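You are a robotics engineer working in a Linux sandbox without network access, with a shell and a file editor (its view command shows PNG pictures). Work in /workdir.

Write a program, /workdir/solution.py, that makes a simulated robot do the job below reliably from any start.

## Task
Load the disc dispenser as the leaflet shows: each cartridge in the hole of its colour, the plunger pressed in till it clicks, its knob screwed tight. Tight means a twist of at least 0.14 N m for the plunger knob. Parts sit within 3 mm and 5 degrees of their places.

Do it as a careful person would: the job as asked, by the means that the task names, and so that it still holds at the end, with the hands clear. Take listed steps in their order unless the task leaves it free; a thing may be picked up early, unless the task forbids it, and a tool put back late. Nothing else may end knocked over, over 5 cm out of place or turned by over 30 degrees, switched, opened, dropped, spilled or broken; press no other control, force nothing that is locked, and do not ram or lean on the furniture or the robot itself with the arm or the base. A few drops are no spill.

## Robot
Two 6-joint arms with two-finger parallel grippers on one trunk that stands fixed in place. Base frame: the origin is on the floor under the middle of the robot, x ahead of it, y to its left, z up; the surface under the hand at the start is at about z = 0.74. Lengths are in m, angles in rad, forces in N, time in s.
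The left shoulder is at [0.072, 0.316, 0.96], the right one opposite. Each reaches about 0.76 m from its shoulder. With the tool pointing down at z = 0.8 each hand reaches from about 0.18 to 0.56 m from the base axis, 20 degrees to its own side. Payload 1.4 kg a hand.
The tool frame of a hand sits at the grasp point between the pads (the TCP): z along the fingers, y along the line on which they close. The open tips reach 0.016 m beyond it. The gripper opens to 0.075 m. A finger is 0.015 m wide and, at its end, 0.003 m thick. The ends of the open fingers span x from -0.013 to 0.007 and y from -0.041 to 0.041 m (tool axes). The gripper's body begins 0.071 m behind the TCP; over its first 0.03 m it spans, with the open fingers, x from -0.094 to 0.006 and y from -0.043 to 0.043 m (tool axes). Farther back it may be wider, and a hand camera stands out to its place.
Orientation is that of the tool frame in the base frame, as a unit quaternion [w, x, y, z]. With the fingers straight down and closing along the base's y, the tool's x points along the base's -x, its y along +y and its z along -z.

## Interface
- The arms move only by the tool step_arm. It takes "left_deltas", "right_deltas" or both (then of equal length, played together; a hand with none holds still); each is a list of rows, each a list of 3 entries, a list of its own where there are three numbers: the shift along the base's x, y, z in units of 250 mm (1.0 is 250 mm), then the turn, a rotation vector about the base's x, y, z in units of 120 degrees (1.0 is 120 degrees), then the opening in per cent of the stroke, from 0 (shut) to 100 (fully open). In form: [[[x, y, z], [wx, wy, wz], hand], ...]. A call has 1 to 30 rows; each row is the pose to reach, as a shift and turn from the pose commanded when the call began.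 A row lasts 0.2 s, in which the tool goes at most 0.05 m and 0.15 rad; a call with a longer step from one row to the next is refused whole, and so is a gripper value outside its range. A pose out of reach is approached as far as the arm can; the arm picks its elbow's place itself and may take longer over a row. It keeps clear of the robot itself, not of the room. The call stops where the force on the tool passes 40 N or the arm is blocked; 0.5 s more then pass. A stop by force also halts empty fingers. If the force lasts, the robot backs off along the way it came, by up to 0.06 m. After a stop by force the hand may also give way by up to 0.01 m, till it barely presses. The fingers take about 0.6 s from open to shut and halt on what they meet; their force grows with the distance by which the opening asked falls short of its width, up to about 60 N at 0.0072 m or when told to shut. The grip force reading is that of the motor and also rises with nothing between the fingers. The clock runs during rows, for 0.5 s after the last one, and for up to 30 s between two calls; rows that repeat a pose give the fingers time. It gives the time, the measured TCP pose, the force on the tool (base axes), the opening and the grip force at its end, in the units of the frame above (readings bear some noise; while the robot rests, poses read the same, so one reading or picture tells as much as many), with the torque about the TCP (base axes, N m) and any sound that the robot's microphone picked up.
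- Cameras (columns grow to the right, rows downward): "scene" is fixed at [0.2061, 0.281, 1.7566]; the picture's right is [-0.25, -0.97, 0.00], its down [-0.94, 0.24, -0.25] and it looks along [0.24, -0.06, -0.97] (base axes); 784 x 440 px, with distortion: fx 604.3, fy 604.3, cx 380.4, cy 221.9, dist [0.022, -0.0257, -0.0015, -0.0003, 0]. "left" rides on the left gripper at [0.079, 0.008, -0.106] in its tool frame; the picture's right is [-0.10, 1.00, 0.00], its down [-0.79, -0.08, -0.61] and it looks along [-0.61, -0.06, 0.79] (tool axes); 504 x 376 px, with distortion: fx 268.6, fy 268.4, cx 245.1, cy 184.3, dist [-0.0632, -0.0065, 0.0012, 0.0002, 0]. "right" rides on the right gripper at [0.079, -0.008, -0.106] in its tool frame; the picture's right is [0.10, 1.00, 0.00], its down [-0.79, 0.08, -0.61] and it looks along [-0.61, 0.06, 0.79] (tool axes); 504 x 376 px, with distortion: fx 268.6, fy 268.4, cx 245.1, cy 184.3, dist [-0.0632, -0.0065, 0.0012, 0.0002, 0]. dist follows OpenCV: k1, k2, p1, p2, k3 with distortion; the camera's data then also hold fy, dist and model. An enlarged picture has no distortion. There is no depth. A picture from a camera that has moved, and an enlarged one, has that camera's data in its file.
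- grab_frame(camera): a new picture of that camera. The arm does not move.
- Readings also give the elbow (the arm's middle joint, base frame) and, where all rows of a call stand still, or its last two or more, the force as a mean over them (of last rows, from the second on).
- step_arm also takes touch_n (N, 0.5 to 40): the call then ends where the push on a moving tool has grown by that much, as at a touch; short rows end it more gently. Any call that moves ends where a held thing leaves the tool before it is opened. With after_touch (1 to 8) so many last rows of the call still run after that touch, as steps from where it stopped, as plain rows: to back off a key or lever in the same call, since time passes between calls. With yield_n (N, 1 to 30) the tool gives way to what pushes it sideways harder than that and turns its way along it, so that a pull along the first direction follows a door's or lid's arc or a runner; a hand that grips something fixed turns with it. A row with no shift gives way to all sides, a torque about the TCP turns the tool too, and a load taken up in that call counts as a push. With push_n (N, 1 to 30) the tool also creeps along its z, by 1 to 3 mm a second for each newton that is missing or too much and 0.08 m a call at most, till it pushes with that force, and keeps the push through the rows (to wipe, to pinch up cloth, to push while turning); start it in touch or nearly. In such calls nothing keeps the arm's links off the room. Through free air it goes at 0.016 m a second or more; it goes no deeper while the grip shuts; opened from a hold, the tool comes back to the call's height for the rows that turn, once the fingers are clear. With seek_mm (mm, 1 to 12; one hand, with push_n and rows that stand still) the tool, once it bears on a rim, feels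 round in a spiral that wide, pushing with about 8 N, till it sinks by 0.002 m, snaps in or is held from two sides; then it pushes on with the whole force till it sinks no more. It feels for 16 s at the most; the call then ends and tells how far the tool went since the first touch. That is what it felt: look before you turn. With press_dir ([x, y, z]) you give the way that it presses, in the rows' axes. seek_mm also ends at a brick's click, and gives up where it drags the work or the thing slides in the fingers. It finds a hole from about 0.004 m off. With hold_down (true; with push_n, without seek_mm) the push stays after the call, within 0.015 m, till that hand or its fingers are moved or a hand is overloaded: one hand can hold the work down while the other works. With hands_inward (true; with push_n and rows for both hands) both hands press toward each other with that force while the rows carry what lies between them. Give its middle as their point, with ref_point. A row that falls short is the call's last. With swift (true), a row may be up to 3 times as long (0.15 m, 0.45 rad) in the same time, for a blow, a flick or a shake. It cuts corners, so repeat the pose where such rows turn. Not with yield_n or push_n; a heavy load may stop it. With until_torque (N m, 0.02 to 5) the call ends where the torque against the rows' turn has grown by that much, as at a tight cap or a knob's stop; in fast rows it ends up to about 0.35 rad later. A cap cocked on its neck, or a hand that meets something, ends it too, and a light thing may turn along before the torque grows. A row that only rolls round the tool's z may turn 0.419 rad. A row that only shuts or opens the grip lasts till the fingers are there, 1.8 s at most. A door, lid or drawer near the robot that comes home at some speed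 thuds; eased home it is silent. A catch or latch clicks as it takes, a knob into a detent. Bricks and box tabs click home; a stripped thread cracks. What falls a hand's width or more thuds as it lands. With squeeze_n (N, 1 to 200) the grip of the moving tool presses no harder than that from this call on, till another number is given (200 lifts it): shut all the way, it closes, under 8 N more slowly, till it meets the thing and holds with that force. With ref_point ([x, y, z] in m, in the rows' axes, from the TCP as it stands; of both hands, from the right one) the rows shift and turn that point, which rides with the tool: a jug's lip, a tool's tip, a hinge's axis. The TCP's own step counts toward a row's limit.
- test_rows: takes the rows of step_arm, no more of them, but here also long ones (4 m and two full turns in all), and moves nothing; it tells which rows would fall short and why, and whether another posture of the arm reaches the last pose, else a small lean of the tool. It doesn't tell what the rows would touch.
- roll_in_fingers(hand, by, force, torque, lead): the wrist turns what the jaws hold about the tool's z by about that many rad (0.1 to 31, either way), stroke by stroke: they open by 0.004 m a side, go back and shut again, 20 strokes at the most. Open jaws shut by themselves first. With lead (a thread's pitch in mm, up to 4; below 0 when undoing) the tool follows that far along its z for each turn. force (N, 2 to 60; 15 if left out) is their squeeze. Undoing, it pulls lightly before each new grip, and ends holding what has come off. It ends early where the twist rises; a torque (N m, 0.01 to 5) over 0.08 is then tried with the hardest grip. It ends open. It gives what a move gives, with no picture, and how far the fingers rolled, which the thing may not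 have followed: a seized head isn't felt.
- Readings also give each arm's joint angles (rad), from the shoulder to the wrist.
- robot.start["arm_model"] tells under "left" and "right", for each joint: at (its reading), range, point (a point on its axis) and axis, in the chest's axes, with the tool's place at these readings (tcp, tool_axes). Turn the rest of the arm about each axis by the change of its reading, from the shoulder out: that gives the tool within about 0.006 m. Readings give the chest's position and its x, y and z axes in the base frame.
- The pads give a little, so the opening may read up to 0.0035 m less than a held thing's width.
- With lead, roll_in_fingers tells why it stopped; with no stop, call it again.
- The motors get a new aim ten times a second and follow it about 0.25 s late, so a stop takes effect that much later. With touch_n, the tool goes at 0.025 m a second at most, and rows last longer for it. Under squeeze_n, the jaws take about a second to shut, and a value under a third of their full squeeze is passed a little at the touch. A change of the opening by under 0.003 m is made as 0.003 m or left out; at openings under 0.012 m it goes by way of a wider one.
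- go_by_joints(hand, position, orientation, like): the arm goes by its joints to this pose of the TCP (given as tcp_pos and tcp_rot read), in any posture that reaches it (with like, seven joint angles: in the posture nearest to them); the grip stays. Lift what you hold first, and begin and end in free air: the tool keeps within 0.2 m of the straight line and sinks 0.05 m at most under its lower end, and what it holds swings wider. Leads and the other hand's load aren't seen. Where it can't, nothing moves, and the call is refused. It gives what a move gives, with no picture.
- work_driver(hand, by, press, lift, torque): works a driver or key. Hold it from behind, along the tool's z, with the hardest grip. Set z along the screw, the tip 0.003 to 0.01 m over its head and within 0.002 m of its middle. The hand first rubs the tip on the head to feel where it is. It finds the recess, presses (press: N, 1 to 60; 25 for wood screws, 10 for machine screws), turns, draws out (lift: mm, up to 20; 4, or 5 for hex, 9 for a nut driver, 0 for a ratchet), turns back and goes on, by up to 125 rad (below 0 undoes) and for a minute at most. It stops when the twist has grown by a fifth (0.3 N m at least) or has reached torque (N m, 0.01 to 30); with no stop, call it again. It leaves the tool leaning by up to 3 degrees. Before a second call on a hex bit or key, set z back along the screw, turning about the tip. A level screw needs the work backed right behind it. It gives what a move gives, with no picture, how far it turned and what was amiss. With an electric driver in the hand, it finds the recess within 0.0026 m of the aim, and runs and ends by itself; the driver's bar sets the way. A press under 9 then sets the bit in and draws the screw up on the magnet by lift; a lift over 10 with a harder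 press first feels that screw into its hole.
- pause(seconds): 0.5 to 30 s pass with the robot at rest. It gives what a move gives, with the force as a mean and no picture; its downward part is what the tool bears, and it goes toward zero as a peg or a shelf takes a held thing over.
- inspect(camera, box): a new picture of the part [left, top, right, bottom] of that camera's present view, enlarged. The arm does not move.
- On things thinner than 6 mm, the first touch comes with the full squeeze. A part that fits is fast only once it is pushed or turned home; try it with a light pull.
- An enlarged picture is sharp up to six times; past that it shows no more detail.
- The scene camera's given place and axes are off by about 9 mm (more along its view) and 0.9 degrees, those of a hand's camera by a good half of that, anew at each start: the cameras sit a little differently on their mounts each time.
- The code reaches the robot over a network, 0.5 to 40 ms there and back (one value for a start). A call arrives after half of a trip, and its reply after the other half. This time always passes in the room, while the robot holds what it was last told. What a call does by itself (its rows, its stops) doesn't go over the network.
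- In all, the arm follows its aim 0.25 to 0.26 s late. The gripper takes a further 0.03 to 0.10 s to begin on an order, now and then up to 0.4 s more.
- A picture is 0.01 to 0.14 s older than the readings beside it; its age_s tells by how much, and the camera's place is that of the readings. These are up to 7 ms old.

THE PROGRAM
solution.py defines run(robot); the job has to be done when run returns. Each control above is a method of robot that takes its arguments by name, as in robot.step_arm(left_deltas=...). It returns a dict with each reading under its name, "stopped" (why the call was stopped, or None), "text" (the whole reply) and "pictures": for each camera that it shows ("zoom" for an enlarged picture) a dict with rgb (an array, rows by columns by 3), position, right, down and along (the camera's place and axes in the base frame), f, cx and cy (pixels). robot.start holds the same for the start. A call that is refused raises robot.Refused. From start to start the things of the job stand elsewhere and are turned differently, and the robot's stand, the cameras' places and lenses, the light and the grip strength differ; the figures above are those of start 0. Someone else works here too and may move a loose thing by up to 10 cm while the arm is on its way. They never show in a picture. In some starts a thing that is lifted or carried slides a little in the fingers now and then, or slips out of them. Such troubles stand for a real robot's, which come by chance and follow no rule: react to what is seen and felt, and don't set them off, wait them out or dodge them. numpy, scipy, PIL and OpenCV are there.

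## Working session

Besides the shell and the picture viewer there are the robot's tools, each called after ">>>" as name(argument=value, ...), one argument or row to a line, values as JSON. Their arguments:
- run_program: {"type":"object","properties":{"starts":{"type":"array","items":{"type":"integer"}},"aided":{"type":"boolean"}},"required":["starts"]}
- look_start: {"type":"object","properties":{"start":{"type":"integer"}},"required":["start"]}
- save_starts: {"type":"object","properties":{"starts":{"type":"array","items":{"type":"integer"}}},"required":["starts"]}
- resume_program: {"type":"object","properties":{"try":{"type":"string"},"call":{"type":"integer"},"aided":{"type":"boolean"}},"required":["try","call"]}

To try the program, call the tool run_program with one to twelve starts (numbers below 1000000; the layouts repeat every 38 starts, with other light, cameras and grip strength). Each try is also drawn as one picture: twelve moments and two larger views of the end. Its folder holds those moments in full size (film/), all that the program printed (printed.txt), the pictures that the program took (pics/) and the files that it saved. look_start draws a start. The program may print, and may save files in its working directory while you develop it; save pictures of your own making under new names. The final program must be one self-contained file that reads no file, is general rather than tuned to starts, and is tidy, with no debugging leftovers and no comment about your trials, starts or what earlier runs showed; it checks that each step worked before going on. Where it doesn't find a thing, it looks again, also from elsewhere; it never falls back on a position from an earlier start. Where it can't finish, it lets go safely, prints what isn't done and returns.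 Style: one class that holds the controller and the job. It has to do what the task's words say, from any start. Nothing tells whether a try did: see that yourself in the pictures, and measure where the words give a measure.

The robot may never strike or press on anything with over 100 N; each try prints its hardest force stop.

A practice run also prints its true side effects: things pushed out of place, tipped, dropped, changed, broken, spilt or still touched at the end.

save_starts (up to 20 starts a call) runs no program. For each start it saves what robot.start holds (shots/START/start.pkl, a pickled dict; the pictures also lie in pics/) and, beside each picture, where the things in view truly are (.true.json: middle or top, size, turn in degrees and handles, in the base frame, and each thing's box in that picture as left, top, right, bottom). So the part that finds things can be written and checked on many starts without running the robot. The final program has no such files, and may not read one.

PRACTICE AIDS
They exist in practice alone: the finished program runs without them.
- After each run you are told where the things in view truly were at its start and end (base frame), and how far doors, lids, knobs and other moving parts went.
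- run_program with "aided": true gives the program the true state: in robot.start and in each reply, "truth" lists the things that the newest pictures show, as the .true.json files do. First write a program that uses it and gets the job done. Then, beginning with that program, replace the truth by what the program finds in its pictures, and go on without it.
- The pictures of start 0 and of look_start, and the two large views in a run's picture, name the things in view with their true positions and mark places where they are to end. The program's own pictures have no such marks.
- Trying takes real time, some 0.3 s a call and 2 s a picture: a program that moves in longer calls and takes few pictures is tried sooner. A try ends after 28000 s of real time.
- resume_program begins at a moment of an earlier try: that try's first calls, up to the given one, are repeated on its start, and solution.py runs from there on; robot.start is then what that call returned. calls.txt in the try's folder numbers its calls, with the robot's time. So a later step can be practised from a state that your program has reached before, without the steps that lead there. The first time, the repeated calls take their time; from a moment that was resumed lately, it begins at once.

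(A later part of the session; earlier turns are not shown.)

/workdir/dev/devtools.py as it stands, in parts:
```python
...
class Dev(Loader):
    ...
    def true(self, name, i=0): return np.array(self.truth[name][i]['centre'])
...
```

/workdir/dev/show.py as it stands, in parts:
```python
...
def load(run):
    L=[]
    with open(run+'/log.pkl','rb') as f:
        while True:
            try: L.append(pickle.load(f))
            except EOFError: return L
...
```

```bash
cd /workdir && sed -n '481,$p' src/c.py; cat src/dev.py
```

```text
                tool_p, tool_R = forward(shoulder(x), q + x[:6])
                yield tool_p + tool_R @ (camera_p + camera_R @ p), tool_R @ camera_R @ R

        def misses(x):
            found = list(bodies(x))
            flat = [[(p[2] - TOP) / 0.001, *(R[:2, 2] / 0.003)] for p, R in found]
            still = [[*((p1 - p0)[:2] / 0.0015), rotvec(R1 @ R0.T)[2] / 0.005]
                     for (p0, R0), (p1, R1) in zip(found, found[1:])]
            return np.r_[np.ravel(flat), np.ravel(still), x / np.repeat([0.01, 0.08, 0.0005, 0.007, 0.003], [3, 3, 3, 3, 1])]

        result = least_squares(misses, np.zeros(13), loss="soft_l1", x_scale=0.01)
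        result = least_squares(misses, result.x, loss="cauchy", f_scale=2, x_scale=0.01)
        self.offset[hand], self.mount[hand], self.shoulder[hand] = result.x[:6], mount(result.x), shoulder(result.x)
        self.poses["body"] = list(bodies(result.x))[-1]
        self.say('cal', hand, len(sightings), np.degrees(result.x[:6]).round(1), ((shoulder(result.x) - SHOULDER[hand]) * 1000).round(1), 'res', np.abs(result.fun[:-13]).max().round(1), np.std(result.fun[:-13]).round(2), 'body', self.poses["body"][0])
        self.calibrated.append(hand)

    def calibrate(self):
        """Look at the body from several sides to learn how the hand and its camera lie off the motors' readings."""
        sightings, pics = [], []
        for swing, pitch in [(0.9, 0.5), (0.45, 0.15), (0, 0.7), (-0.45, 0.15), (-0.9, 0.5), (0, 0.3), (0.7, 0.7), (-0.7, 0.7)] * 2:
            near = np.r_[self.poses["body"][0][:2], TOP]
            if not self.view(near, swing, pitch):
                continue
            if self.see_body(0.05, near) or self.see_body(0.13, near):
                camera, (p, R) = self.camera(self.hand), self.poses["body"]
                sightings.append((self.motors(self.hand), camera["R"].T @ (p - camera["p"]), camera["R"].T @ R))
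            pics.append(self.look(self.fingertips(), 0.02))
            if len(sightings) >= 5 and self.fit_mount(pics):
                self.fit_arm(sightings)
                return

    # Planning

    def strain(self, hand, p, R):
        """0 for a pose well within the arm's reach, 10 at its limit and far more beyond."""
        q = self.angles(p, R, hand)
        spare = np.minimum(q - JOINT_LOW, JOINT_HIGH - q).min()
        return 10 * max(1 - spare / 0.35, 0) ** 3 + 1000 * (spare < 0)

    def best_grasp(self, hand, name, p, R, pitch):
        """The cheapest way round to hold a part at a pose and to lift it from there: its cost and the tool's attitude."""
        points, posts = hand_points(SHAPES[name].opening), self.posts(name)
        lift = min(carry_lift(name, p), 0.04 if name == "knob" else 1)
        best = 1e4, 0, None
        for swing in np.radians(sorted(range(-100, 101, 10), key=abs)):
            tool_p, tool_R = grasp_pose(name, p, R, attitude(bearing(self.shoulder[hand], p) + swing, pitch))
            cost = swing ** 2 + self.strain(hand, tool_p, tool_R) + 0.3 * self.strain(hand, tool_p + lift * UP, tool_R)
            if cost < min(best[0], 300):
                tight = (1 - clearance(tool_p + points[:, :3] @ tool_R.T, posts) / points[:, 3]).max()
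                sight = np.linspace(tool_p + tool_R @ self.mount[hand][0], p - np.outer([0.002, 0.02], R[:, 2]), 25)
                hidden = (clearance(sight, posts) < 0.004).any(0).mean()
                best = min(best, (cost + hidden + 10 * max(tight, 0) ** 2 + 1000 * (tight > 0.8), swing, tool_R))
        return best[0], best[2]

    def plan(self, name, pose):
        """The best hand and attitude to take a part at a pose; one that also reaches the part's place, if there is any."""
        ways = []
        for hand in self.calibrated:
            for pitch in np.radians(np.arange(5, 71, 5)):
                (here, tool_R), (there, _) = [self.best_grasp(hand, name, *at, pitch) for at in (pose, self.target(name))]
                cost = (here if here < 300 else 1000) + min(there, 100) + 6 * (pitch - 0.4) ** 2 + 0.5 * (hand != self.hand)
                ways.append((cost, hand, pitch, tool_R))
        return min(ways, key=lambda way: way[0])

    def held_pitch(self):
        axis = self.held[2][:, 2]
        return np.arctan2(-axis[0], -axis[2])

    # Handling parts

    def approach(self, name, tool_R):
        """Hold the open hand just over a part."""
        self.rise()
        self.opening[self.hand] = SHAPES[name].opening
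        top, R = self.poses[name]
        above = np.r_[grasp_pose(name, top, R, tool_R)[0][:2], CLEAR]
        self.move(backed_off(above, tool_R, top - R[:, 2] * SHAPES[name].length / 2), tool_R)
        if self.follow(name, 0.025):
            p = grasp_pose(name, *self.poses[name], tool_R)[0] + 0.028 * UP
            if np.linalg.norm((p - self.tool()[0])[:2]) > 0.02:
                self.move(np.r_[p[:2], max(p[2], 0.91)], tool_R)
            self.move(p, tool_R, pace=0.02)
            if self.follow(name) or self.follow(name, 0.025):
                return
        raise RuntimeError(f"the {name} part is not where it was")

    def close_in(self, name, tool_R):
        """Bring the open fingers round a part by sight, and grip it."""
        lead = np.zeros(3)
        for attempt in range(4):
            self.move(grasp_pose(name, *self.poses[name], tool_R)[0] + lead, tool_R, pace=0.02)
            if not self.follow(name):
                raise RuntimeError(f"the {name} part is not between the fingers")
            miss = grasp_pose(name, *self.poses[name], tool_R)[0] - self.tool()[0]
            if np.linalg.norm(miss) < 0.0025 + 0.0005 * attempt:
                break
            lead += 0.7 * miss * (attempt > 0)
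        self.take_hold(name)
        self.grip(0, SHAPES[name].squeeze)
        self.take_hold(name)
        self.say('  gripped', attempt, (miss * 1000).round(1), self.width())

    def grasp(self, name):
        cost, hand, pitch, tool_R = self.plan(name, self.poses[name])
        self.say(name, 'plan', round(cost, 1), hand, round(np.degrees(pitch)))
        if cost >= 1000:
            raise RuntimeError(f"the {name} part is out of reach")
        self.use(hand)
        self.approach(name, tool_R)
        self.close_in(name, tool_R)

    def fetch(self, name):
        """Take a part from wherever it is and lift it clear."""
        if name not in self.poses:
            self.search([name])
        self.grasp(name)
        self.see_held()
        p, lift = self.tool()[0], carry_lift(name, self.poses[name][0])
        self.move(p + min(lift, 0.045) * UP, pace=0.012)
        self.see_held()
        self.rise(p[2] + lift)
        self.see_held(whole=True)
        self.say('  lifted', self.lean())

    def bring(self):
        """Carry the held part over its place; False if the arm can't reach there with the part as it is held."""
        name = self.held[0]
        for _ in range(4):
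            p, R = self.target(name)
            cost, tool_R = self.best_grasp(self.hand, name, p, R, self.held_pitch())
            if cost >= 100:
                return False
            above = p + carry_lift(name, p) * UP - tool_R @ self.held[1]
            self.move(backed_off(above, tool_R, self.poses["body"][0]), tool_R)
            self.see_held(whole=True)
            if not self.see_body(0.03):
                self.find_body()
            if np.linalg.norm(self.target(name)[0] - p) < 0.025:
                break
        self.present(carry_lift(name, p) - 0.005)
        self.say('  over', self.lean())
        return True

    def set_down(self):
        """Stand the held part on a free spot of the table from which it can be taken to its place."""
        name, ways = self.held[0], []
        posts = self.posts(name)
        for x, y in product(np.arange(0.32, 0.53, 0.05), np.arange(-0.3, 0.31, 0.05)):
            p = np.array([x, y, TABLE + SHAPES[name].length])
            room = (np.linalg.norm(posts[:, :2] - p[:2], axis=1) - posts[:, 2]).min()
            if room > 0.06:
                cost, tool_R = self.best_grasp(self.hand, name, p, np.eye(3), self.held_pitch())
                far = max(np.linalg.norm(p - SHOULDER[hand]) for hand in self.calibrated)
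                ways.append((cost + 20 * far - 20 * min(room, 0.12), p, tool_R))
        cost, p, tool_R = min(ways, key=lambda way: way[0])
        self.say('  set down at', p, round(cost, 1))
        if cost >= 300:
            raise RuntimeError(f"there is no spot to put the {name} part down")
        self.move(p + carry_lift(name, p) * UP - tool_R @ self.held[1], tool_R)
        for height, pace in [(0.03, 0.02), (0.01, 0.01), (-0.004, 0.004)]:
            self.see_held(whole=True)
            self.present(height, (p, np.eye(3)), pace=pace, learn=height > 0)
        self.press(0)
        self.let_go()
        self.stands.pop(name, None)
        self.rise(pace=0.015)

    def present(self, height, place=None, **options):
        """Hold the part upright, that far above its place."""
        (p, R), (tool_p, tool_R) = self.held_pose(), self.tool()
        goal_p, goal_R = place or self.target(self.held[0])
        axis = np.cross(R[:, 2], goal_R[:, 2])
        swing = turn(axis * np.arccos(min(R[:, 2] @ goal_R[:, 2], 1)) / (np.linalg.norm(axis) + 1e-9))
        self.move(goal_p + height * goal_R[:, 2] + swing @ (tool_p - p), swing @ tool_R, **options)

    def mouth_error(self, sure=True):
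        """From the held part's lower end to the mouth of its hole, as a fresh look shows it."""
        name, shape = self.held[0], SHAPES[self.held[0]]
        if not (self.see_held() & self.see_body()) and sure:
            raise RuntimeError(f"the {name} part and its place are not both in sight")
        (p, R), (goal_p, goal_R) = self.held_pose(), self.target(name)
        return goal_p + (shape.mouth - shape.length) * goal_R[:, 2] - p + shape.length * R[:, 2]

    def tip_jacobian(self):
        p, R = self.held_pose()
        return self.levers(self.motors(self.hand), p - R[:, 2] * SHAPES[self.held[0]].length)

    def line_up(self, beyond):
        """Trim the wrist till sinking the shoulder alone would take the part's end through the mouth; its error then.

        The aim lies that much beyond the mouth as the camera sees it.
        """
        sight = (self.poses["body"][0] - self.camera(self.hand)["p"]) * [1, 1, 0]
        for trims in range(10):
            error, J = self.mouth_error() + beyond * sight / np.linalg.norm(sight), self.tip_jacobian()
            change = np.linalg.solve(J[:, [1, 3, 4]], error)
            trim = J[:, 3:5] @ change[1:]
            self.say('    trim', trims, (error * 1000).round(1), (trim * 1000).round(1), self.lean())
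            if np.linalg.norm(trim[:2]) < 0.001 + 0.0001 * max(trims - 4, 0):
                return error
            if min(-error[2], trim[2] - error[2]) < 0.0025 or -error[2] > 0.016:
                self.present(SHAPES[self.held[0]].mouth + 0.008, pace=0.006)
            else:
                self.nudge(np.r_[0, 0, 0, change[1:], 0])
        return None

    def enter(self):
        """Bring the held part's lower end into its hole, or onto the stud; False if it stays on the rim."""
        name, mouth = self.held[0], SHAPES[self.held[0]].mouth
        self.present(mouth + 0.017, pace=0.015)
        self.mouth_error()
        for beyond in np.array([0.3, 1, -1, 2.3, -2.3, 0, 3.6, -3.6]) / 1000:
            self.present(mouth + 0.007, pace=0.006)
            error = self.line_up(beyond)
            for depth in [] if error is None else [0.008, 0.012, 0.015]:
                self.nudge(np.r_[0, (error[2] - depth) / self.tip_jacobian()[2, 1], 0, 0, 0, 0], learn=False)
                error = self.mouth_error()
                self.say('  dived', beyond * 1000, depth * 1000, (error * 1000).round(1), self.lean())
                if np.linalg.norm(error[:2]) > abs(beyond) + 0.003 or (depth > 0.01 and error[2] < 0.001):
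                    break
                if error[2] > (0.003 if name == "knob" else 0.0045):
                    return True
            self.move(self.tool()[0] + 0.012 * UP, pace=0.006)
        self.present(mouth + 0.017, pace=0.015)
        return False

    def sink(self, height, enough):
        """Lower the held part in its hole, and see that it followed."""
        name = self.held[0]
        for extra in (0, 0.003, 0.007):
            if self.height(name) > enough:
                self.present(height - extra, pace=0.007, learn=False)
                self.mouth_error(sure=False)
                self.say('  sunk', round(self.height(name) * 1000, 1), self.lean())
        if self.height(name) > enough + 0.008:
            raise RuntimeError(f"the {name} part sticks in its hole")

    def let_go(self):
        name = self.held[0]
        self.poses[name], self.held = self.held_pose(), None
        self.grip(SHAPES[name].opening)

    def seat_cartridge(self, name):
        self.sink(0.025, 0.033)
        self.sink(-0.003, 0.002)
        self.let_go()
        return self.see_in_place(name, 0) and self.height(name) < 0.002

    def seat_plunger(self, name):
        """Press the plunger in, harder and harder, till it clicks."""
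        self.sink(0.027, 0.034)
        self.sink(0.008, 0.014)
        for force in range(6, 34, 3):
            if "snap" in self.heard:
                break
            with suppress(RuntimeError):  # a hard push may count as a blocked arm
                self.press(force)
        self.say('  pressed', force - 3, self.heard)
        self.press(0)
        self.let_go()
        return self.see_in_place(name, 0) and self.height(name) < (0.002 if "snap" in self.heard else 0.0003)

    def see_in_place(self, name, height):
        """Draw the hand back and look, from other sides if need be, whether a part sits in the body."""
        self.rise(min(self.tool()[0][2] + 0.035, CLEAR), pace=0.015)
        for swing in (None, 0, 0.8, -0.8):
            if swing is not None and self.view(self.poses["body"][0], swing) and not self.see_body(0.03):
                self.find_body()
            if self.see_seated(name, height):
                self.say('  placed', round(self.height(name) * 1000, 1))
                return True
        return False

    def install(self, name):
        """One attempt at getting a part into its place; whether it is there and fast."""
        if not self.entered(name):
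            if not self.held:
                self.fetch(name)
            if not (self.bring() and self.enter()):
                self.set_down()
                return False
        if name == "knob":
            return self.screw_knob()
        if not self.held:
            self.grasp(name)
        return self.seat_plunger(name) if name == "plunger" else self.seat_cartridge(name)

    def recover(self, name):
        """After a mishap, bring the hand clear and, if the part isn't in it, look for the part anew."""
        if self.held and (self.entered(name) or self.width() < 0.0065):
            self.press(0)
            self.let_go()
        if self.held:
            self.rise(self.tool()[0][2] + carry_lift(name, self.held_pose()[0]), pace=0.015)
            if self.see_held(whole=True):
                return
            self.set_down()
        self.grip(max(self.opening[self.hand], SHAPES[name].opening))
        if name in self.poses and np.linalg.norm((self.poses[name][0] - self.poses["body"][0])[:2]) < 0.07:
            for height in [max(self.height(name), 0)] * self.entered(name) + [0.002]:
                if self.see_in_place(name, height):
                    return
        self.search([other for other in ORDER if other not in self.placed and (other == name or {other, name} <= set(RINGS))])

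    # Screwing the knob

    def stroke_plan(self):
        """The hand, its attitude at the start of a stroke, and the stroke's angle."""
        centre, ways = self.target("knob")[0], []
        for hand, pitch in product(self.calibrated, np.radians(np.arange(15, 66, 5))):
            yaws = bearing(self.shoulder[hand], centre) + np.arange(-1.3, 1.31, 0.05)
            free = [yaw for yaw in yaws if self.strain(hand, *grasp_pose("knob", centre, np.eye(3), attitude(yaw, pitch))) < 3]
            if free:
                ways.append((2 * pitch ** 2 - np.ptp(free) + 0.3 * (hand != self.hand), hand, attitude(max(free), pitch), np.ptp(free)))
        if not ways:
            raise RuntimeError("the knob is out of reach")
        return min(ways, key=lambda way: way[0])[1:]

    def twist_knob(self, angle, push):
        """Turn the held knob clockwise in short steps, pressing it down, till it is tight or takes the body along.

        Gives the twist at the end, and the angle by which the body was seen to follow.
        """
        heading, twist, dragged = self.poses["body"][1], 0, 0
        self.press(push)
        moments = []
        while angle > 0.03 and twist < TIGHT and dragged < 0.05:
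            step = min(0.24 if twist < FRICTION else 0.1, angle)
            self.swivel(self.held_pose()[0], -step, step / (2 * np.pi) * LEAD, push)
            angle -= step
            twist = self.state[self.hand + "_moment"][2]
            moments.append(twist)
            if twist > FRICTION:
                twist = np.mean([twist] + [self.read(self.robot.pause(seconds=0.5))[self.hand + "_moment"][2] for _ in range(3)])
                if self.see_body():
                    dragged = rotvec(heading @ self.poses["body"][1].T)[2]
                moments.append((float(twist.round(2)), float(np.degrees(dragged).round(1))))
        self.say('  stroke', push, moments, 'call', self.robot.n)
        return twist, dragged

    def screw_knob(self):
        """Screw the knob down stroke by stroke; whether it ends tight and seated."""
        if self.held:
            self.press(0)
            self.let_go()
            if not (self.see_in_place("knob", 0.005) and self.entered("knob")):
                return False
        hand, tool_R, angle = self.stroke_plan()
        self.say('strokes', hand, round(angle, 2), np.degrees(np.arccos(-tool_R[2, 2])).round())
        self.use(hand)
        self.approach("knob", tool_R)
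        push = 9
        for _ in range(int(40 / angle) + 1):
            p, R = self.target("knob")
            self.poses["knob"] = p + 0.002 * UP, R
            self.close_in("knob", tool_R)
            self.say('  body', self.poses["body"][0], np.degrees(rotvec(level(self.poses["body"][1]))[2]).round(1))
            twist, dragged = self.twist_knob(angle, push)
            self.press(0)
            self.let_go()
            if twist > TIGHT - 0.05 * (dragged > 0.05):
                return self.see_in_place("knob", 0) and self.height("knob") < 0.0025
            push = min(push + 3 * (dragged > 0.05), 15)
            self.swivel(self.target("knob")[0], rotvec(tool_R @ self.tool()[1].T)[2])
        return False

    # The whole job

    def prepare(self):
        for self.hand in SIDE:
            self.park()
        self.find_body()
        for hand in sorted(SIDE, key=lambda hand: hand != self.hand):
            self.use(hand)
            self.calibrate()
        if not self.calibrated:
            raise LookupError("the dispenser body was not seen well enough")
        self.search(ORDER)

    def persist(self, name):
        reason = "it would not go home"
        for attempt in range(8):
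            try:
                if attempt:
                    self.recover(name)
                if self.install(name):
                    return
                self.say('  AGAIN', name)
            except (RuntimeError, self.robot.Refused) as mishap:
                self.say('  MISHAP', mishap, 'call', self.robot.n)
                reason = mishap
        raise RuntimeError(f"the {name} part could not be put in place: {reason}")

    def withdraw(self):
        """Leave what is held in its hole or on the table, and take the hands out of the way."""
        if self.held and self.entered(self.held[0]):
            self.let_go()
        elif self.held:
            self.rise(self.tool()[0][2] + carry_lift(self.held[0], self.held_pose()[0]))
            self.set_down()
        self.park()

    def load(self):
        try:
            self.prepare()
            for name in ORDER:
                self.heard = ""
                self.persist(name)
                self.placed.append(name)
        except (RuntimeError, LookupError, self.robot.Refused) as trouble:
            print("Not done:", ", ".join(name for name in ORDER if name not in self.placed), "-", trouble)
            self.say('FAILED', trouble)
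        try:
            self.withdraw()
        except (RuntimeError, self.robot.Refused) as trouble:
            print("The hand could not be taken clear:", trouble)


import pickle, time
np.set_printoptions(precision=4, suppress=True, linewidth=170)
class Tap:
    def __init__(self, robot, say):
        self.r, self.start, self.Refused, self.n, self.say = robot, robot.start, robot.Refused, 0, say
    def __getattr__(self, name):
        def call(**kw):
            r = getattr(self.r, name)(**kw); self.n += 1
            if name != 'inspect':
                with open('texts.txt', 'a') as f: f.write('## %d %s %s\n%s\n' % (self.n, name, {k: (len(v) if k.endswith('deltas') else v) for k, v in kw.items()}, r['text']))
            odd = {k: v for k, v in r.items() if v and not k.startswith(('left', 'right', 'chest', 'clock', 'text', 'pictures', 'truth')) and 'times' not in k and not k.startswith(('stops so far', 'stopped in'))}
            if odd: self.say('    REPLY', self.n, odd)
            return r
        return call
class Dev(Loader):
    def __init__(self, robot):
        self.count = 0
        super().__init__(Tap(robot, self.say))
    def say(self, *a):
        with open('say.txt', 'a') as f: print('%4.0f' % self.state['clock'], *a, file=f)
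    def dump(self, e, pic):
        e.update(jpg=cv2.imencode('.jpg', np.clip(pic['image'], 0, 255).astype(np.uint8), [1, 92])[1], tool=self.tool(), width=self.width(), held=self.held, call=self.robot.n, hand=self.hand, **{k: pic[k] for k in ('p', 'R', 'f', 'centre')})
        with open('log.pkl', 'ab') as f: pickle.dump(e, f)
        self.count += 1
    def note(self, name, pic, result, outline):
        p, R, q = result
        self.dump(dict(tag='%s %.2f t%.0f' % (name, q, self.state['clock']), name=name, uv=outline_lines(pic, p, R, outline)[0].astype(np.float32), pose=(p, R), q=q), pic)
    def wide(self, pic):
        self.dump(dict(tag='wide t%.0f' % self.state['clock'], name='wide', uv=np.zeros((0, 2))), pic); self.say('    wide #%d' % (self.count - 1))
    def lean(self):
        p, R = self.held_pose()
        return 'top %s lean %s #%d' % ((self.held[1] * 1000).round(1), np.degrees(R[:2, 2]).round(1), self.count - 1)
def run(robot):
    t = time.time(); x = Dev(robot); x.load()
    x.say('end', 'real %.0f cpu %.0f' % (time.time() - t, time.process_time()), {h: ((x.bias[h] * 1000).round(), (x.drag[h] * 1000).round()) for h in SIDE})
```

```bash
cd /workdir && cat dev/t17.py dev/show.py dev/ed.py; grep -n -i "knob\|MISHAP" runs/023_start5/say.txt | head -20; python3 - <<'E'
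import json,glob
import numpy as np
for s in range(38):
    d=json.load(open(glob.glob(f'shots/{s}/pics/*scene.true.json')[0]))
    if s==0: print(type(d), d if not isinstance(d,list) else d[:30])
E
```

```text
import sys; sys.path.insert(0,'dev')
from show import load
exec(open('src/a.py').read()+open('src/b.py').read()+open('src/c.py').read())
np.set_printoptions(precision=4,suppress=True,linewidth=170)
class Off(Loader):
    def __init__(s,e):
        s.e=e; s.poses={}; s.stands={}; s.placed=[]; s.held=None; s.hand=e['hand']; s.log=[]
    def tool(s,h=None): return s.e['tool']
    def width(s): return s.e['width']
    def look(s,*a):
        im=cv2.imdecode(s.e['jpg'],1).astype(np.float32)
        return dict(image=im,label=classify(im),**{k:s.e[k] for k in('p','R','f','centre')})
    def note(s,name,pic,result,outline):
        s.log.append((result,outline_lines(pic,*result[:2],outline)[0]))
    def say(s,*a): pass
def draw(e,uv,tag):
    im=(255*(cv2.imdecode(e['jpg'],1)[...,::-1]/255.)**.75).astype(np.uint8);H,W=im.shape[:2]
    im=cv2.resize(im,(504,376),interpolation=cv2.INTER_AREA)
    for u,v in (uv+.5)*[504/W,376/H]:
        if 0<=u<504 and 0<=v<376: im[int(v),int(u)]=(255,0,255)
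    if W==504: im=im[::-1,::-1]
    im=im.copy();cv2.putText(im,tag,(5,15),0,.5,(0,0,255),1);return im
def sheet(ims,n=3):
    while len(ims)%n: ims.append(ims[0]*0)
    cv2.imwrite('v/a.png',np.vstack([np.hstack(ims[i:i+n]) for i in range(0,len(ims),n)]))
if __name__=='__main__':
    ims=[]
    for run,idx in eval(sys.argv[1]):
        L=load('runs/'+run)
        for i in idx:
            e=L[i]; o=Off(e); ok=o.see_part(e['name'],0.0,e['pose'])
            p=o.poses.get(e['name'],e['pose'])[0]
            r=[x for x in o.log if np.allclose(x[0][0],p)] or o.log
            print(run,i,e['name'],'was %.2f'%e['q'],[round(x[0][2],2) for x in o.log],((p-e['pose'][0])*1000).round(1))
            ims.append(draw(e,r[0][1],f'{run} {i} {r[0][0][2]:.2f}'))
    sheet(ims)
import pickle,numpy as np,cv2,sys
def load(run):
    L=[]
    with open(run+'/log.pkl','rb') as f:
        while True:
            try: L.append(pickle.load(f))
            except EOFError: return L
if __name__=='__main__':
    L=load(sys.argv[1])
    idx=eval(sys.argv[2]) if len(sys.argv)>2 else range(len(L));sc=float(sys.argv[3]) if len(sys.argv)>3 else 1
    ims=[]
    for i in idx:
        im=(255*(cv2.imdecode(L[i]['jpg'],1)[...,::-1]/255.)**.75).astype(np.uint8);H,W=im.shape[:2]
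        im=cv2.resize(im,(int(504*sc),int(376*sc)),interpolation=cv2.INTER_AREA)
        for u,v in (L[i]['uv']+.5)*[504*sc/W,376*sc/H]:
            if 0<=u<im.shape[1] and 0<=v<im.shape[0]: im[int(v),int(u)]=(255,0,255)
        if W==504: im=im[::-1,::-1]
        im=im.copy();cv2.putText(im,f"{i} {L[i]['tag']}",(5,15),0,.5,(0,0,255),1);ims.append(im)
    n=int(3/sc)
    while len(ims)%n and len(ims)>n: ims.append(ims[0]*0)
    cv2.imwrite('v/a.png',np.vstack([np.hstack(ims[i:i+n]) for i in range(0,len(ims),n)]))
def sub(path, old, new):
    s=open(path).read(); assert s.count(old)==1,(path,old,s.count(old)); open(path,'w').write(s.replace(old,new))
def between(path, a, b, new):
    s=open(path).read(); i=s.index(a); j=s.index(b,i) if b else len(s); open(path,'w').write(s[:i]+new+s[j:])
A,B,C='src/a.py','src/b.py','src/c.py'
89: 387 knob plan 1000.5 right 25
90: 387   MISHAP the knob part is out of reach call 377
93: 410 knob plan 0.5 right 25
<class 'dict'> {'time_s': 0.0, 'things': [{'name': 'dispenser body', 'centre': [0.419, 0.122, 0.782], 'size': [0.12, 0.12, 0.085], 'yaw': 61.0, 'tilt': 0, 'foot_top_z': [0.74, 0.825], 'box': [409, 187, 480, 263]}, {'name': 'disc cartridge', 'centre': [0.522, 0.318, 0.787], 'size': [0.014, 0.014, 0.084], 'yaw': -100.0, 'tilt': 0, 'foot_top_z': [0.745, 0.829], 'box': [310, 184, 321, 200]}, {'name': 'disc cartridge', 'centre': [0.486, 0.371, 0.787], 'size': [0.014, 0.014, 0.084], 'yaw': -100.0, 'tilt': 0, 'foot_top_z': [0.745, 0.829], 'box': [283, 212, 296, 228]}, {'name': 'disc cartridge', 'centre': [0.514, 0.274, 0.787], 'size': [0.014, 0.014, 0.084], 'yaw': -100.0, 'tilt': 0, 'foot_top_z': [0.745, 0.829], 'box': [337, 181, 347, 199]}, {'name': 'disc cartridge', 'centre': [0.47, 0.282, 0.787], 'size': [0.014, 0.014, 0.084], 'yaw': -100.0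, 'tilt': 0, 'foot_top_z': [0.745, 0.829], 'box': [339, 208, 349, 224]}, {'name': 'disc cartridge', 'centre': [0.53, 0.363, 0.787], 'size': [0.014, 0.014, 0.084], 'yaw': -100.0, 'tilt': 0, 'foot_top_z': [0.745, 0.829], 'box': [283, 185, 295, 202]}, {'name': 'disc cartridge', 'centre': [0.478, 0.327, 0.787], 'size': [0.014, 0.014, 0.084], 'yaw': -100.0, 'tilt': 0, 'foot_top_z': [0.745, 0.829], 'box': [312, 210, 322, 226]}, {'name': 'dispenser plunger', 'centre': [0.506, -0.041, 0.803], 'size': [0.022, 0.022, 0.116], 'yaw': -74.0, 'tilt': 0, 'foot_top_z': [0.745, 0.861], 'box': [517, 131, 537, 158]}, {'name': 'plunger knob', 'centre': [0.602, -0.109, 0.755], 'size': [0.04, 0.04, 0.031], 'yaw': -24.0, 'tilt': 0, 'foot_top_z': [0.74, 0.771], 'box': [527, 88, 552, 113]}, {'name': 'plunger block', 'centre': [0.506, -0.041, 0.76], 'size': [0.055, 0.055, 0.04], 'yaw': -74.0, 'tilt': 0, 'foot_top_z': [0.74, 0.78], 'box': [496, 133, 544, 181]}, {'name': 'cartridge block', 'centre': [0.5, 0.322, 0.757], 'size': [0.13, 0.085, 0.035], 'yaw': -100.0, 'tilt': 0, 'foot_top_z': [0.74, 0.775], 'box': [279, 183, 359, 241]}]}
```

```bash
cd /workdir && python3 - <<'E'
import json,glob
import numpy as np
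for s in range(38):
    d=json.load(open(glob.glob(f'shots/{s}/pics/*scene.true.json')[0]))
    print(s, {t['name']:t['centre'][:2] for t in d['things'] if t['name']!='disc cartridge'})
E
python3 - <<'E'
import sys; sys.path.insert(0,'/workdir/dev')
from show import load
for r in ['023_start5','023_start10']:
    L=load('/workdir/runs/'+r)
    print(r,[(i,e['tag'],e['pose'][0].round(3)) for i,e in enumerate(L) if e['name']=='knob'][:14])
E
```

```text
0 {'dispenser body': [0.419, 0.122], 'dispenser plunger': [0.506, -0.041], 'plunger knob': [0.602, -0.109], 'plunger block': [0.506, -0.041], 'cartridge block': [0.5, 0.322]}
1 {'dispenser body': [0.567, -0.06], 'dispenser plunger': [0.48, -0.231], 'plunger knob': [0.561, -0.188], 'plunger block': [0.48, -0.231]}
2 {'dispenser body': [0.453, 0.01], 'dispenser plunger': [0.455, -0.159], 'plunger knob': [0.52, -0.341], 'plunger block': [0.455, -0.159], 'cartridge block': [0.509, 0.247]}
3 {'dispenser body': [0.436, -0.008], 'dispenser plunger': [0.538, -0.173], 'plunger knob': [0.429, -0.221], 'plunger block': [0.538, -0.173], 'cartridge block': [0.502, 0.245]}
4 {'dispenser body': [0.448, -0.018], 'dispenser plunger': [0.626, -0.203], 'plunger knob': [0.54, -0.188]}
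5 {'dispenser body': [0.421, 0.041], 'dispenser plunger': [0.45, -0.097], 'plunger knob': [0.483, -0.244], 'cartridge block': [0.486, 0.215], 'plunger block': [0.45, -0.097]}
6 {'dispenser body': [0.45, -0.039], 'dispenser plunger': [0.59, -0.115], 'plunger knob': [0.446, -0.173], 'plunger block': [0.59, -0.115], 'cartridge block': [0.488, 0.189]}
7 {'dispenser body': [0.484, 0.044], 'dispenser plunger': [0.417, -0.179], 'plunger knob': [0.496, -0.272], 'plunger block': [0.417, -0.179], 'cartridge block': [0.481, 0.241]}
8 {'dispenser body': [0.539, -0.075], 'dispenser plunger': [0.544, -0.235], 'plunger knob': [0.316, -0.124], 'cartridge block': [0.491, 0.16], 'plunger block': [0.544, -0.235]}
9 {'dispenser body': [0.406, -0.077], 'dispenser plunger': [0.524, -0.085], 'plunger knob': [0.559, 0.081], 'plunger block': [0.524, -0.085], 'cartridge block': [0.537, 0.3]}
10 {'dispenser body': [0.377, -0.081], 'dispenser plunger': [0.542, -0.232], 'plunger knob': [0.433, -0.291], 'cartridge block': [0.547, 0.108], 'plunger block': [0.542, -0.232]}
11 {'dispenser body': [0.439, 0.047], 'dispenser plunger': [0.596, 0.022], 'plunger knob': [0.592, -0.122], 'cartridge block': [0.495, 0.215], 'plunger block': [0.596, 0.022]}
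12 {'dispenser body': [0.511, -0.01], 'dispenser plunger': [0.58, -0.182], 'plunger knob': [0.637, 0.086], 'cartridge block': [0.453, 0.178], 'plunger block': [0.58, -0.182]}
13 {'dispenser body': [0.419, -0.104], 'dispenser plunger': [0.572, -0.28], 'plunger knob': [0.567, -0.046], 'cartridge block': [0.42, 0.115], 'plunger block': [0.572, -0.28]}
14 {'dispenser body': [0.49, -0.118], 'dispenser plunger': [0.494, -0.251], 'plunger knob': [0.579, 0.015], 'cartridge block': [0.441, 0.053], 'plunger block': [0.494, -0.251]}
15 {'dispenser body': [0.542, 0.101], 'dispenser plunger': [0.364, -0.056], 'plunger knob': [0.434, -0.211], 'plunger block': [0.364, -0.056]}
16 {'dispenser body': [0.554, 0.155], 'dispenser plunger': [0.425, 0.079], 'plunger knob': [0.478, -0.151], 'plunger block': [0.425, 0.079]}
17 {'dispenser body': [0.485, -0.061], 'dispenser plunger': [0.606, -0.199], 'plunger knob': [0.582, -0.31], 'plunger block': [0.606, -0.199], 'cartridge block': [0.46, 0.147]}
18 {'dispenser body': [0.548, 0.102], 'dispenser plunger': [0.567, -0.036], 'plunger knob': [0.685, -0.105], 'cartridge block': [0.496, 0.335]}
19 {'dispenser body': [0.49, 0.001], 'dispenser plunger': [0.358, -0.037], 'plunger knob': [0.483, -0.334], 'plunger block': [0.358, -0.037]}
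20 {'dispenser body': [0.565, -0.348], 'dispenser plunger': [0.393, -0.145], 'plunger knob': [0.528, -0.222], 'plunger block': [0.393, -0.145], 'cartridge block': [0.4, 0.023]}
21 {'dispenser body': [0.384, 0.031], 'dispenser plunger': [0.413, -0.146], 'plunger knob': [0.348, -0.275], 'cartridge block': [0.503, 0.234], 'plunger block': [0.413, -0.146]}
22 {'dispenser body': [0.422, -0.075], 'dispenser plunger': [0.555, -0.264], 'plunger knob': [0.588, -0.137], 'plunger block': [0.555, -0.264], 'cartridge block': [0.532, 0.131]}
23 {'dispenser body': [0.427, -0.118], 'dispenser plunger': [0.438, -0.27], 'plunger knob': [0.547, -0.059], 'cartridge block': [0.467, 0.088], 'plunger block': [0.438, -0.27]}
24 {'dispenser body': [0.505, 0.04], 'dispenser plunger': [0.587, -0.118], 'plunger knob': [0.608, -0.263], 'plunger block': [0.587, -0.118], 'cartridge block': [0.453, 0.223]}
25 {'dispenser body': [0.533, 0.098], 'dispenser plunger': [0.573, -0.114], 'plunger knob': [0.492, -0.055], 'cartridge block': [0.373, 0.122], 'plunger block': [0.573, -0.114]}
26 {'dispenser body': [0.537, -0.065], 'dispenser plunger': [0.583, -0.229], 'plunger knob': [0.358, -0.127], 'cartridge block': [0.512, 0.13], 'plunger block': [0.583, -0.229]}
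27 {'dispenser body': [0.523, -0.02], 'dispenser plunger': [0.502, -0.205], 'plunger knob': [0.595, -0.314], 'cartridge block': [0.379, 0.129], 'plunger block': [0.502, -0.205]}
28 {'dispenser body': [0.408, -0.127], 'dispenser plunger': [0.564, -0.314], 'plunger knob': [0.598, -0.148], 'cartridge block': [0.548, 0.1], 'plunger block': [0.564, -0.314]}
29 {'dispenser body': [0.577, -0.018], 'dispenser plunger': [0.456, -0.128], 'plunger knob': [0.451, -0.281], 'plunger block': [0.456, -0.128], 'cartridge block': [0.564, 0.246]}
30 {'dispenser body': [0.574, 0.092], 'dispenser plunger': [0.434, 0.017], 'plunger knob': [0.605, -0.277], 'plunger block': [0.434, 0.017], 'cartridge block': [0.467, 0.262]}
31 {'dispenser body': [0.423, -0.019], 'dispenser plunger': [0.641, -0.121], 'plunger knob': [0.627, 0.101], 'cartridge block': [0.548, 0.247], 'plunger block': [0.641, -0.121]}
32 {'dispenser body': [0.388, 0.045], 'dispenser plunger': [0.445, -0.191], 'plunger knob': [0.447, -0.334], 'plunger block': [0.445, -0.191], 'cartridge block': [0.566, 0.129]}
33 {'dispenser body': [0.431, 0.005], 'dispenser plunger': [0.432, -0.171], 'plunger knob': [0.612, -0.255], 'plunger block': [0.432, -0.171], 'cartridge block': [0.46, 0.189]}
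34 {'dispenser body': [0.358, -0.014], 'dispenser plunger': [0.437, -0.229], 'plunger knob': [0.527, -0.057], 'cartridge block': [0.428, 0.165], 'plunger block': [0.437, -0.229]}
35 {'dispenser body': [0.43, -0.062], 'dispenser plunger': [0.59, -0.224], 'plunger knob': [0.441, -0.178], 'cartridge block': [0.43, 0.142], 'plunger block': [0.59, -0.224]}
36 {'dispenser body': [0.483, -0.023], 'dispenser plunger': [0.44, -0.22], 'plunger knob': [0.373, -0.041], 'cartridge block': [0.451, 0.141], 'plunger block': [0.44, -0.22]}
37 {'dispenser body': [0.476, -0.02], 'dispenser plunger': [0.603, -0.164], 'plunger knob': [0.465, -0.302]}
023_start5 [(48, 'knob 0.15 t72', array([0.699, 0.123, 0.769])), (49, 'knob 0.34 t72', array([0.717, 0.111, 0.772])), (50, 'knob 0.34 t72', array([0.718, 0.111, 0.771])), (51, 'knob 0.34 t72', array([0.716, 0.111, 0.772])), (52, 'knob 0.08 t72', array([0.699, 0.135, 0.771])), (53, 'knob 0.33 t72', array([0.718, 0.119, 0.773])), (54, 'knob 0.32 t72', array([0.717, 0.111, 0.772])), (55, 'knob 0.11 t72', array([0.675, 0.125, 0.771])), (58, 'knob 0.45 t78', array([0.708, 0.139, 0.772])), (59, 'knob 0.46 t78', array([0.711, 0.139, 0.771])), (60, 'knob 0.44 t78', array([0.711, 0.139, 0.77 ])), (61, 'knob 0.39 t78', array([0.714, 0.143, 0.77 ])), (284, 'knob 0.30 t401', array([0.671, 0.121, 0.771])), (285, 'knob 0.29 t401', array([0.67 , 0.121, 0.771]))]
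023_start10 [(73, 'knob 0.00 t76', array([0.576, 0.048, 0.771])), (74, 'knob 0.00 t76', array([0.576, 0.048, 0.771])), (75, 'knob 0.12 t76', array([0.587, 0.064, 0.774])), (76, 'knob 0.13 t76', array([0.591, 0.063, 0.772])), (79, 'knob 0.38 t87', array([ 0.749, -0.123,  0.773])), (80, 'knob 0.43 t87', array([ 0.753, -0.123,  0.77 ])), (81, 'knob 0.47 t87', array([ 0.753, -0.123,  0.77 ])), (82, 'knob 0.43 t87', array([ 0.753, -0.123,  0.769])), (292, 'knob 0.49 t414', array([ 0.742, -0.121,  0.774])), (293, 'knob 0.49 t414', array([ 0.742, -0.121,  0.773])), (294, 'knob 0.46 t414', array([ 0.742, -0.121,  0.773])), (295, 'knob 0.47 t414', array([ 0.746, -0.119,  0.771])), (297, 'knob 0.41 t418', array([ 0.741, -0.119,  0.772])), (298, 'knob 0.49 t418', array([ 0.742, -0.12 ,  0.772]))]
```

```bash
cd /workdir && python3 - <<'E'
import sys; sys.path.insert(0,'/workdir/dev')
from show import load
import cv2, numpy as np
ims=[]
for r,ii in [('023_start5',[47,56,57,59]),('023_start10',[77,78,81,298])]:
    L=load('/workdir/runs/'+r)
    for i in ii:
        e=L[i]; im=cv2.imdecode(e['jpg'],1)[...,::-1]
        im=cv2.resize(im,(504,376))[::-1,::-1].copy(); cv2.putText(im,f"{r} {i} {e['tag']}",(5,15),0,.5,(0,0,255),1); ims.append(im)
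cv2.imwrite('v/a.png',np.vstack([np.hstack(ims[:4]),np.hstack(ims[4:])]))
E
```

```text
(no output)
```

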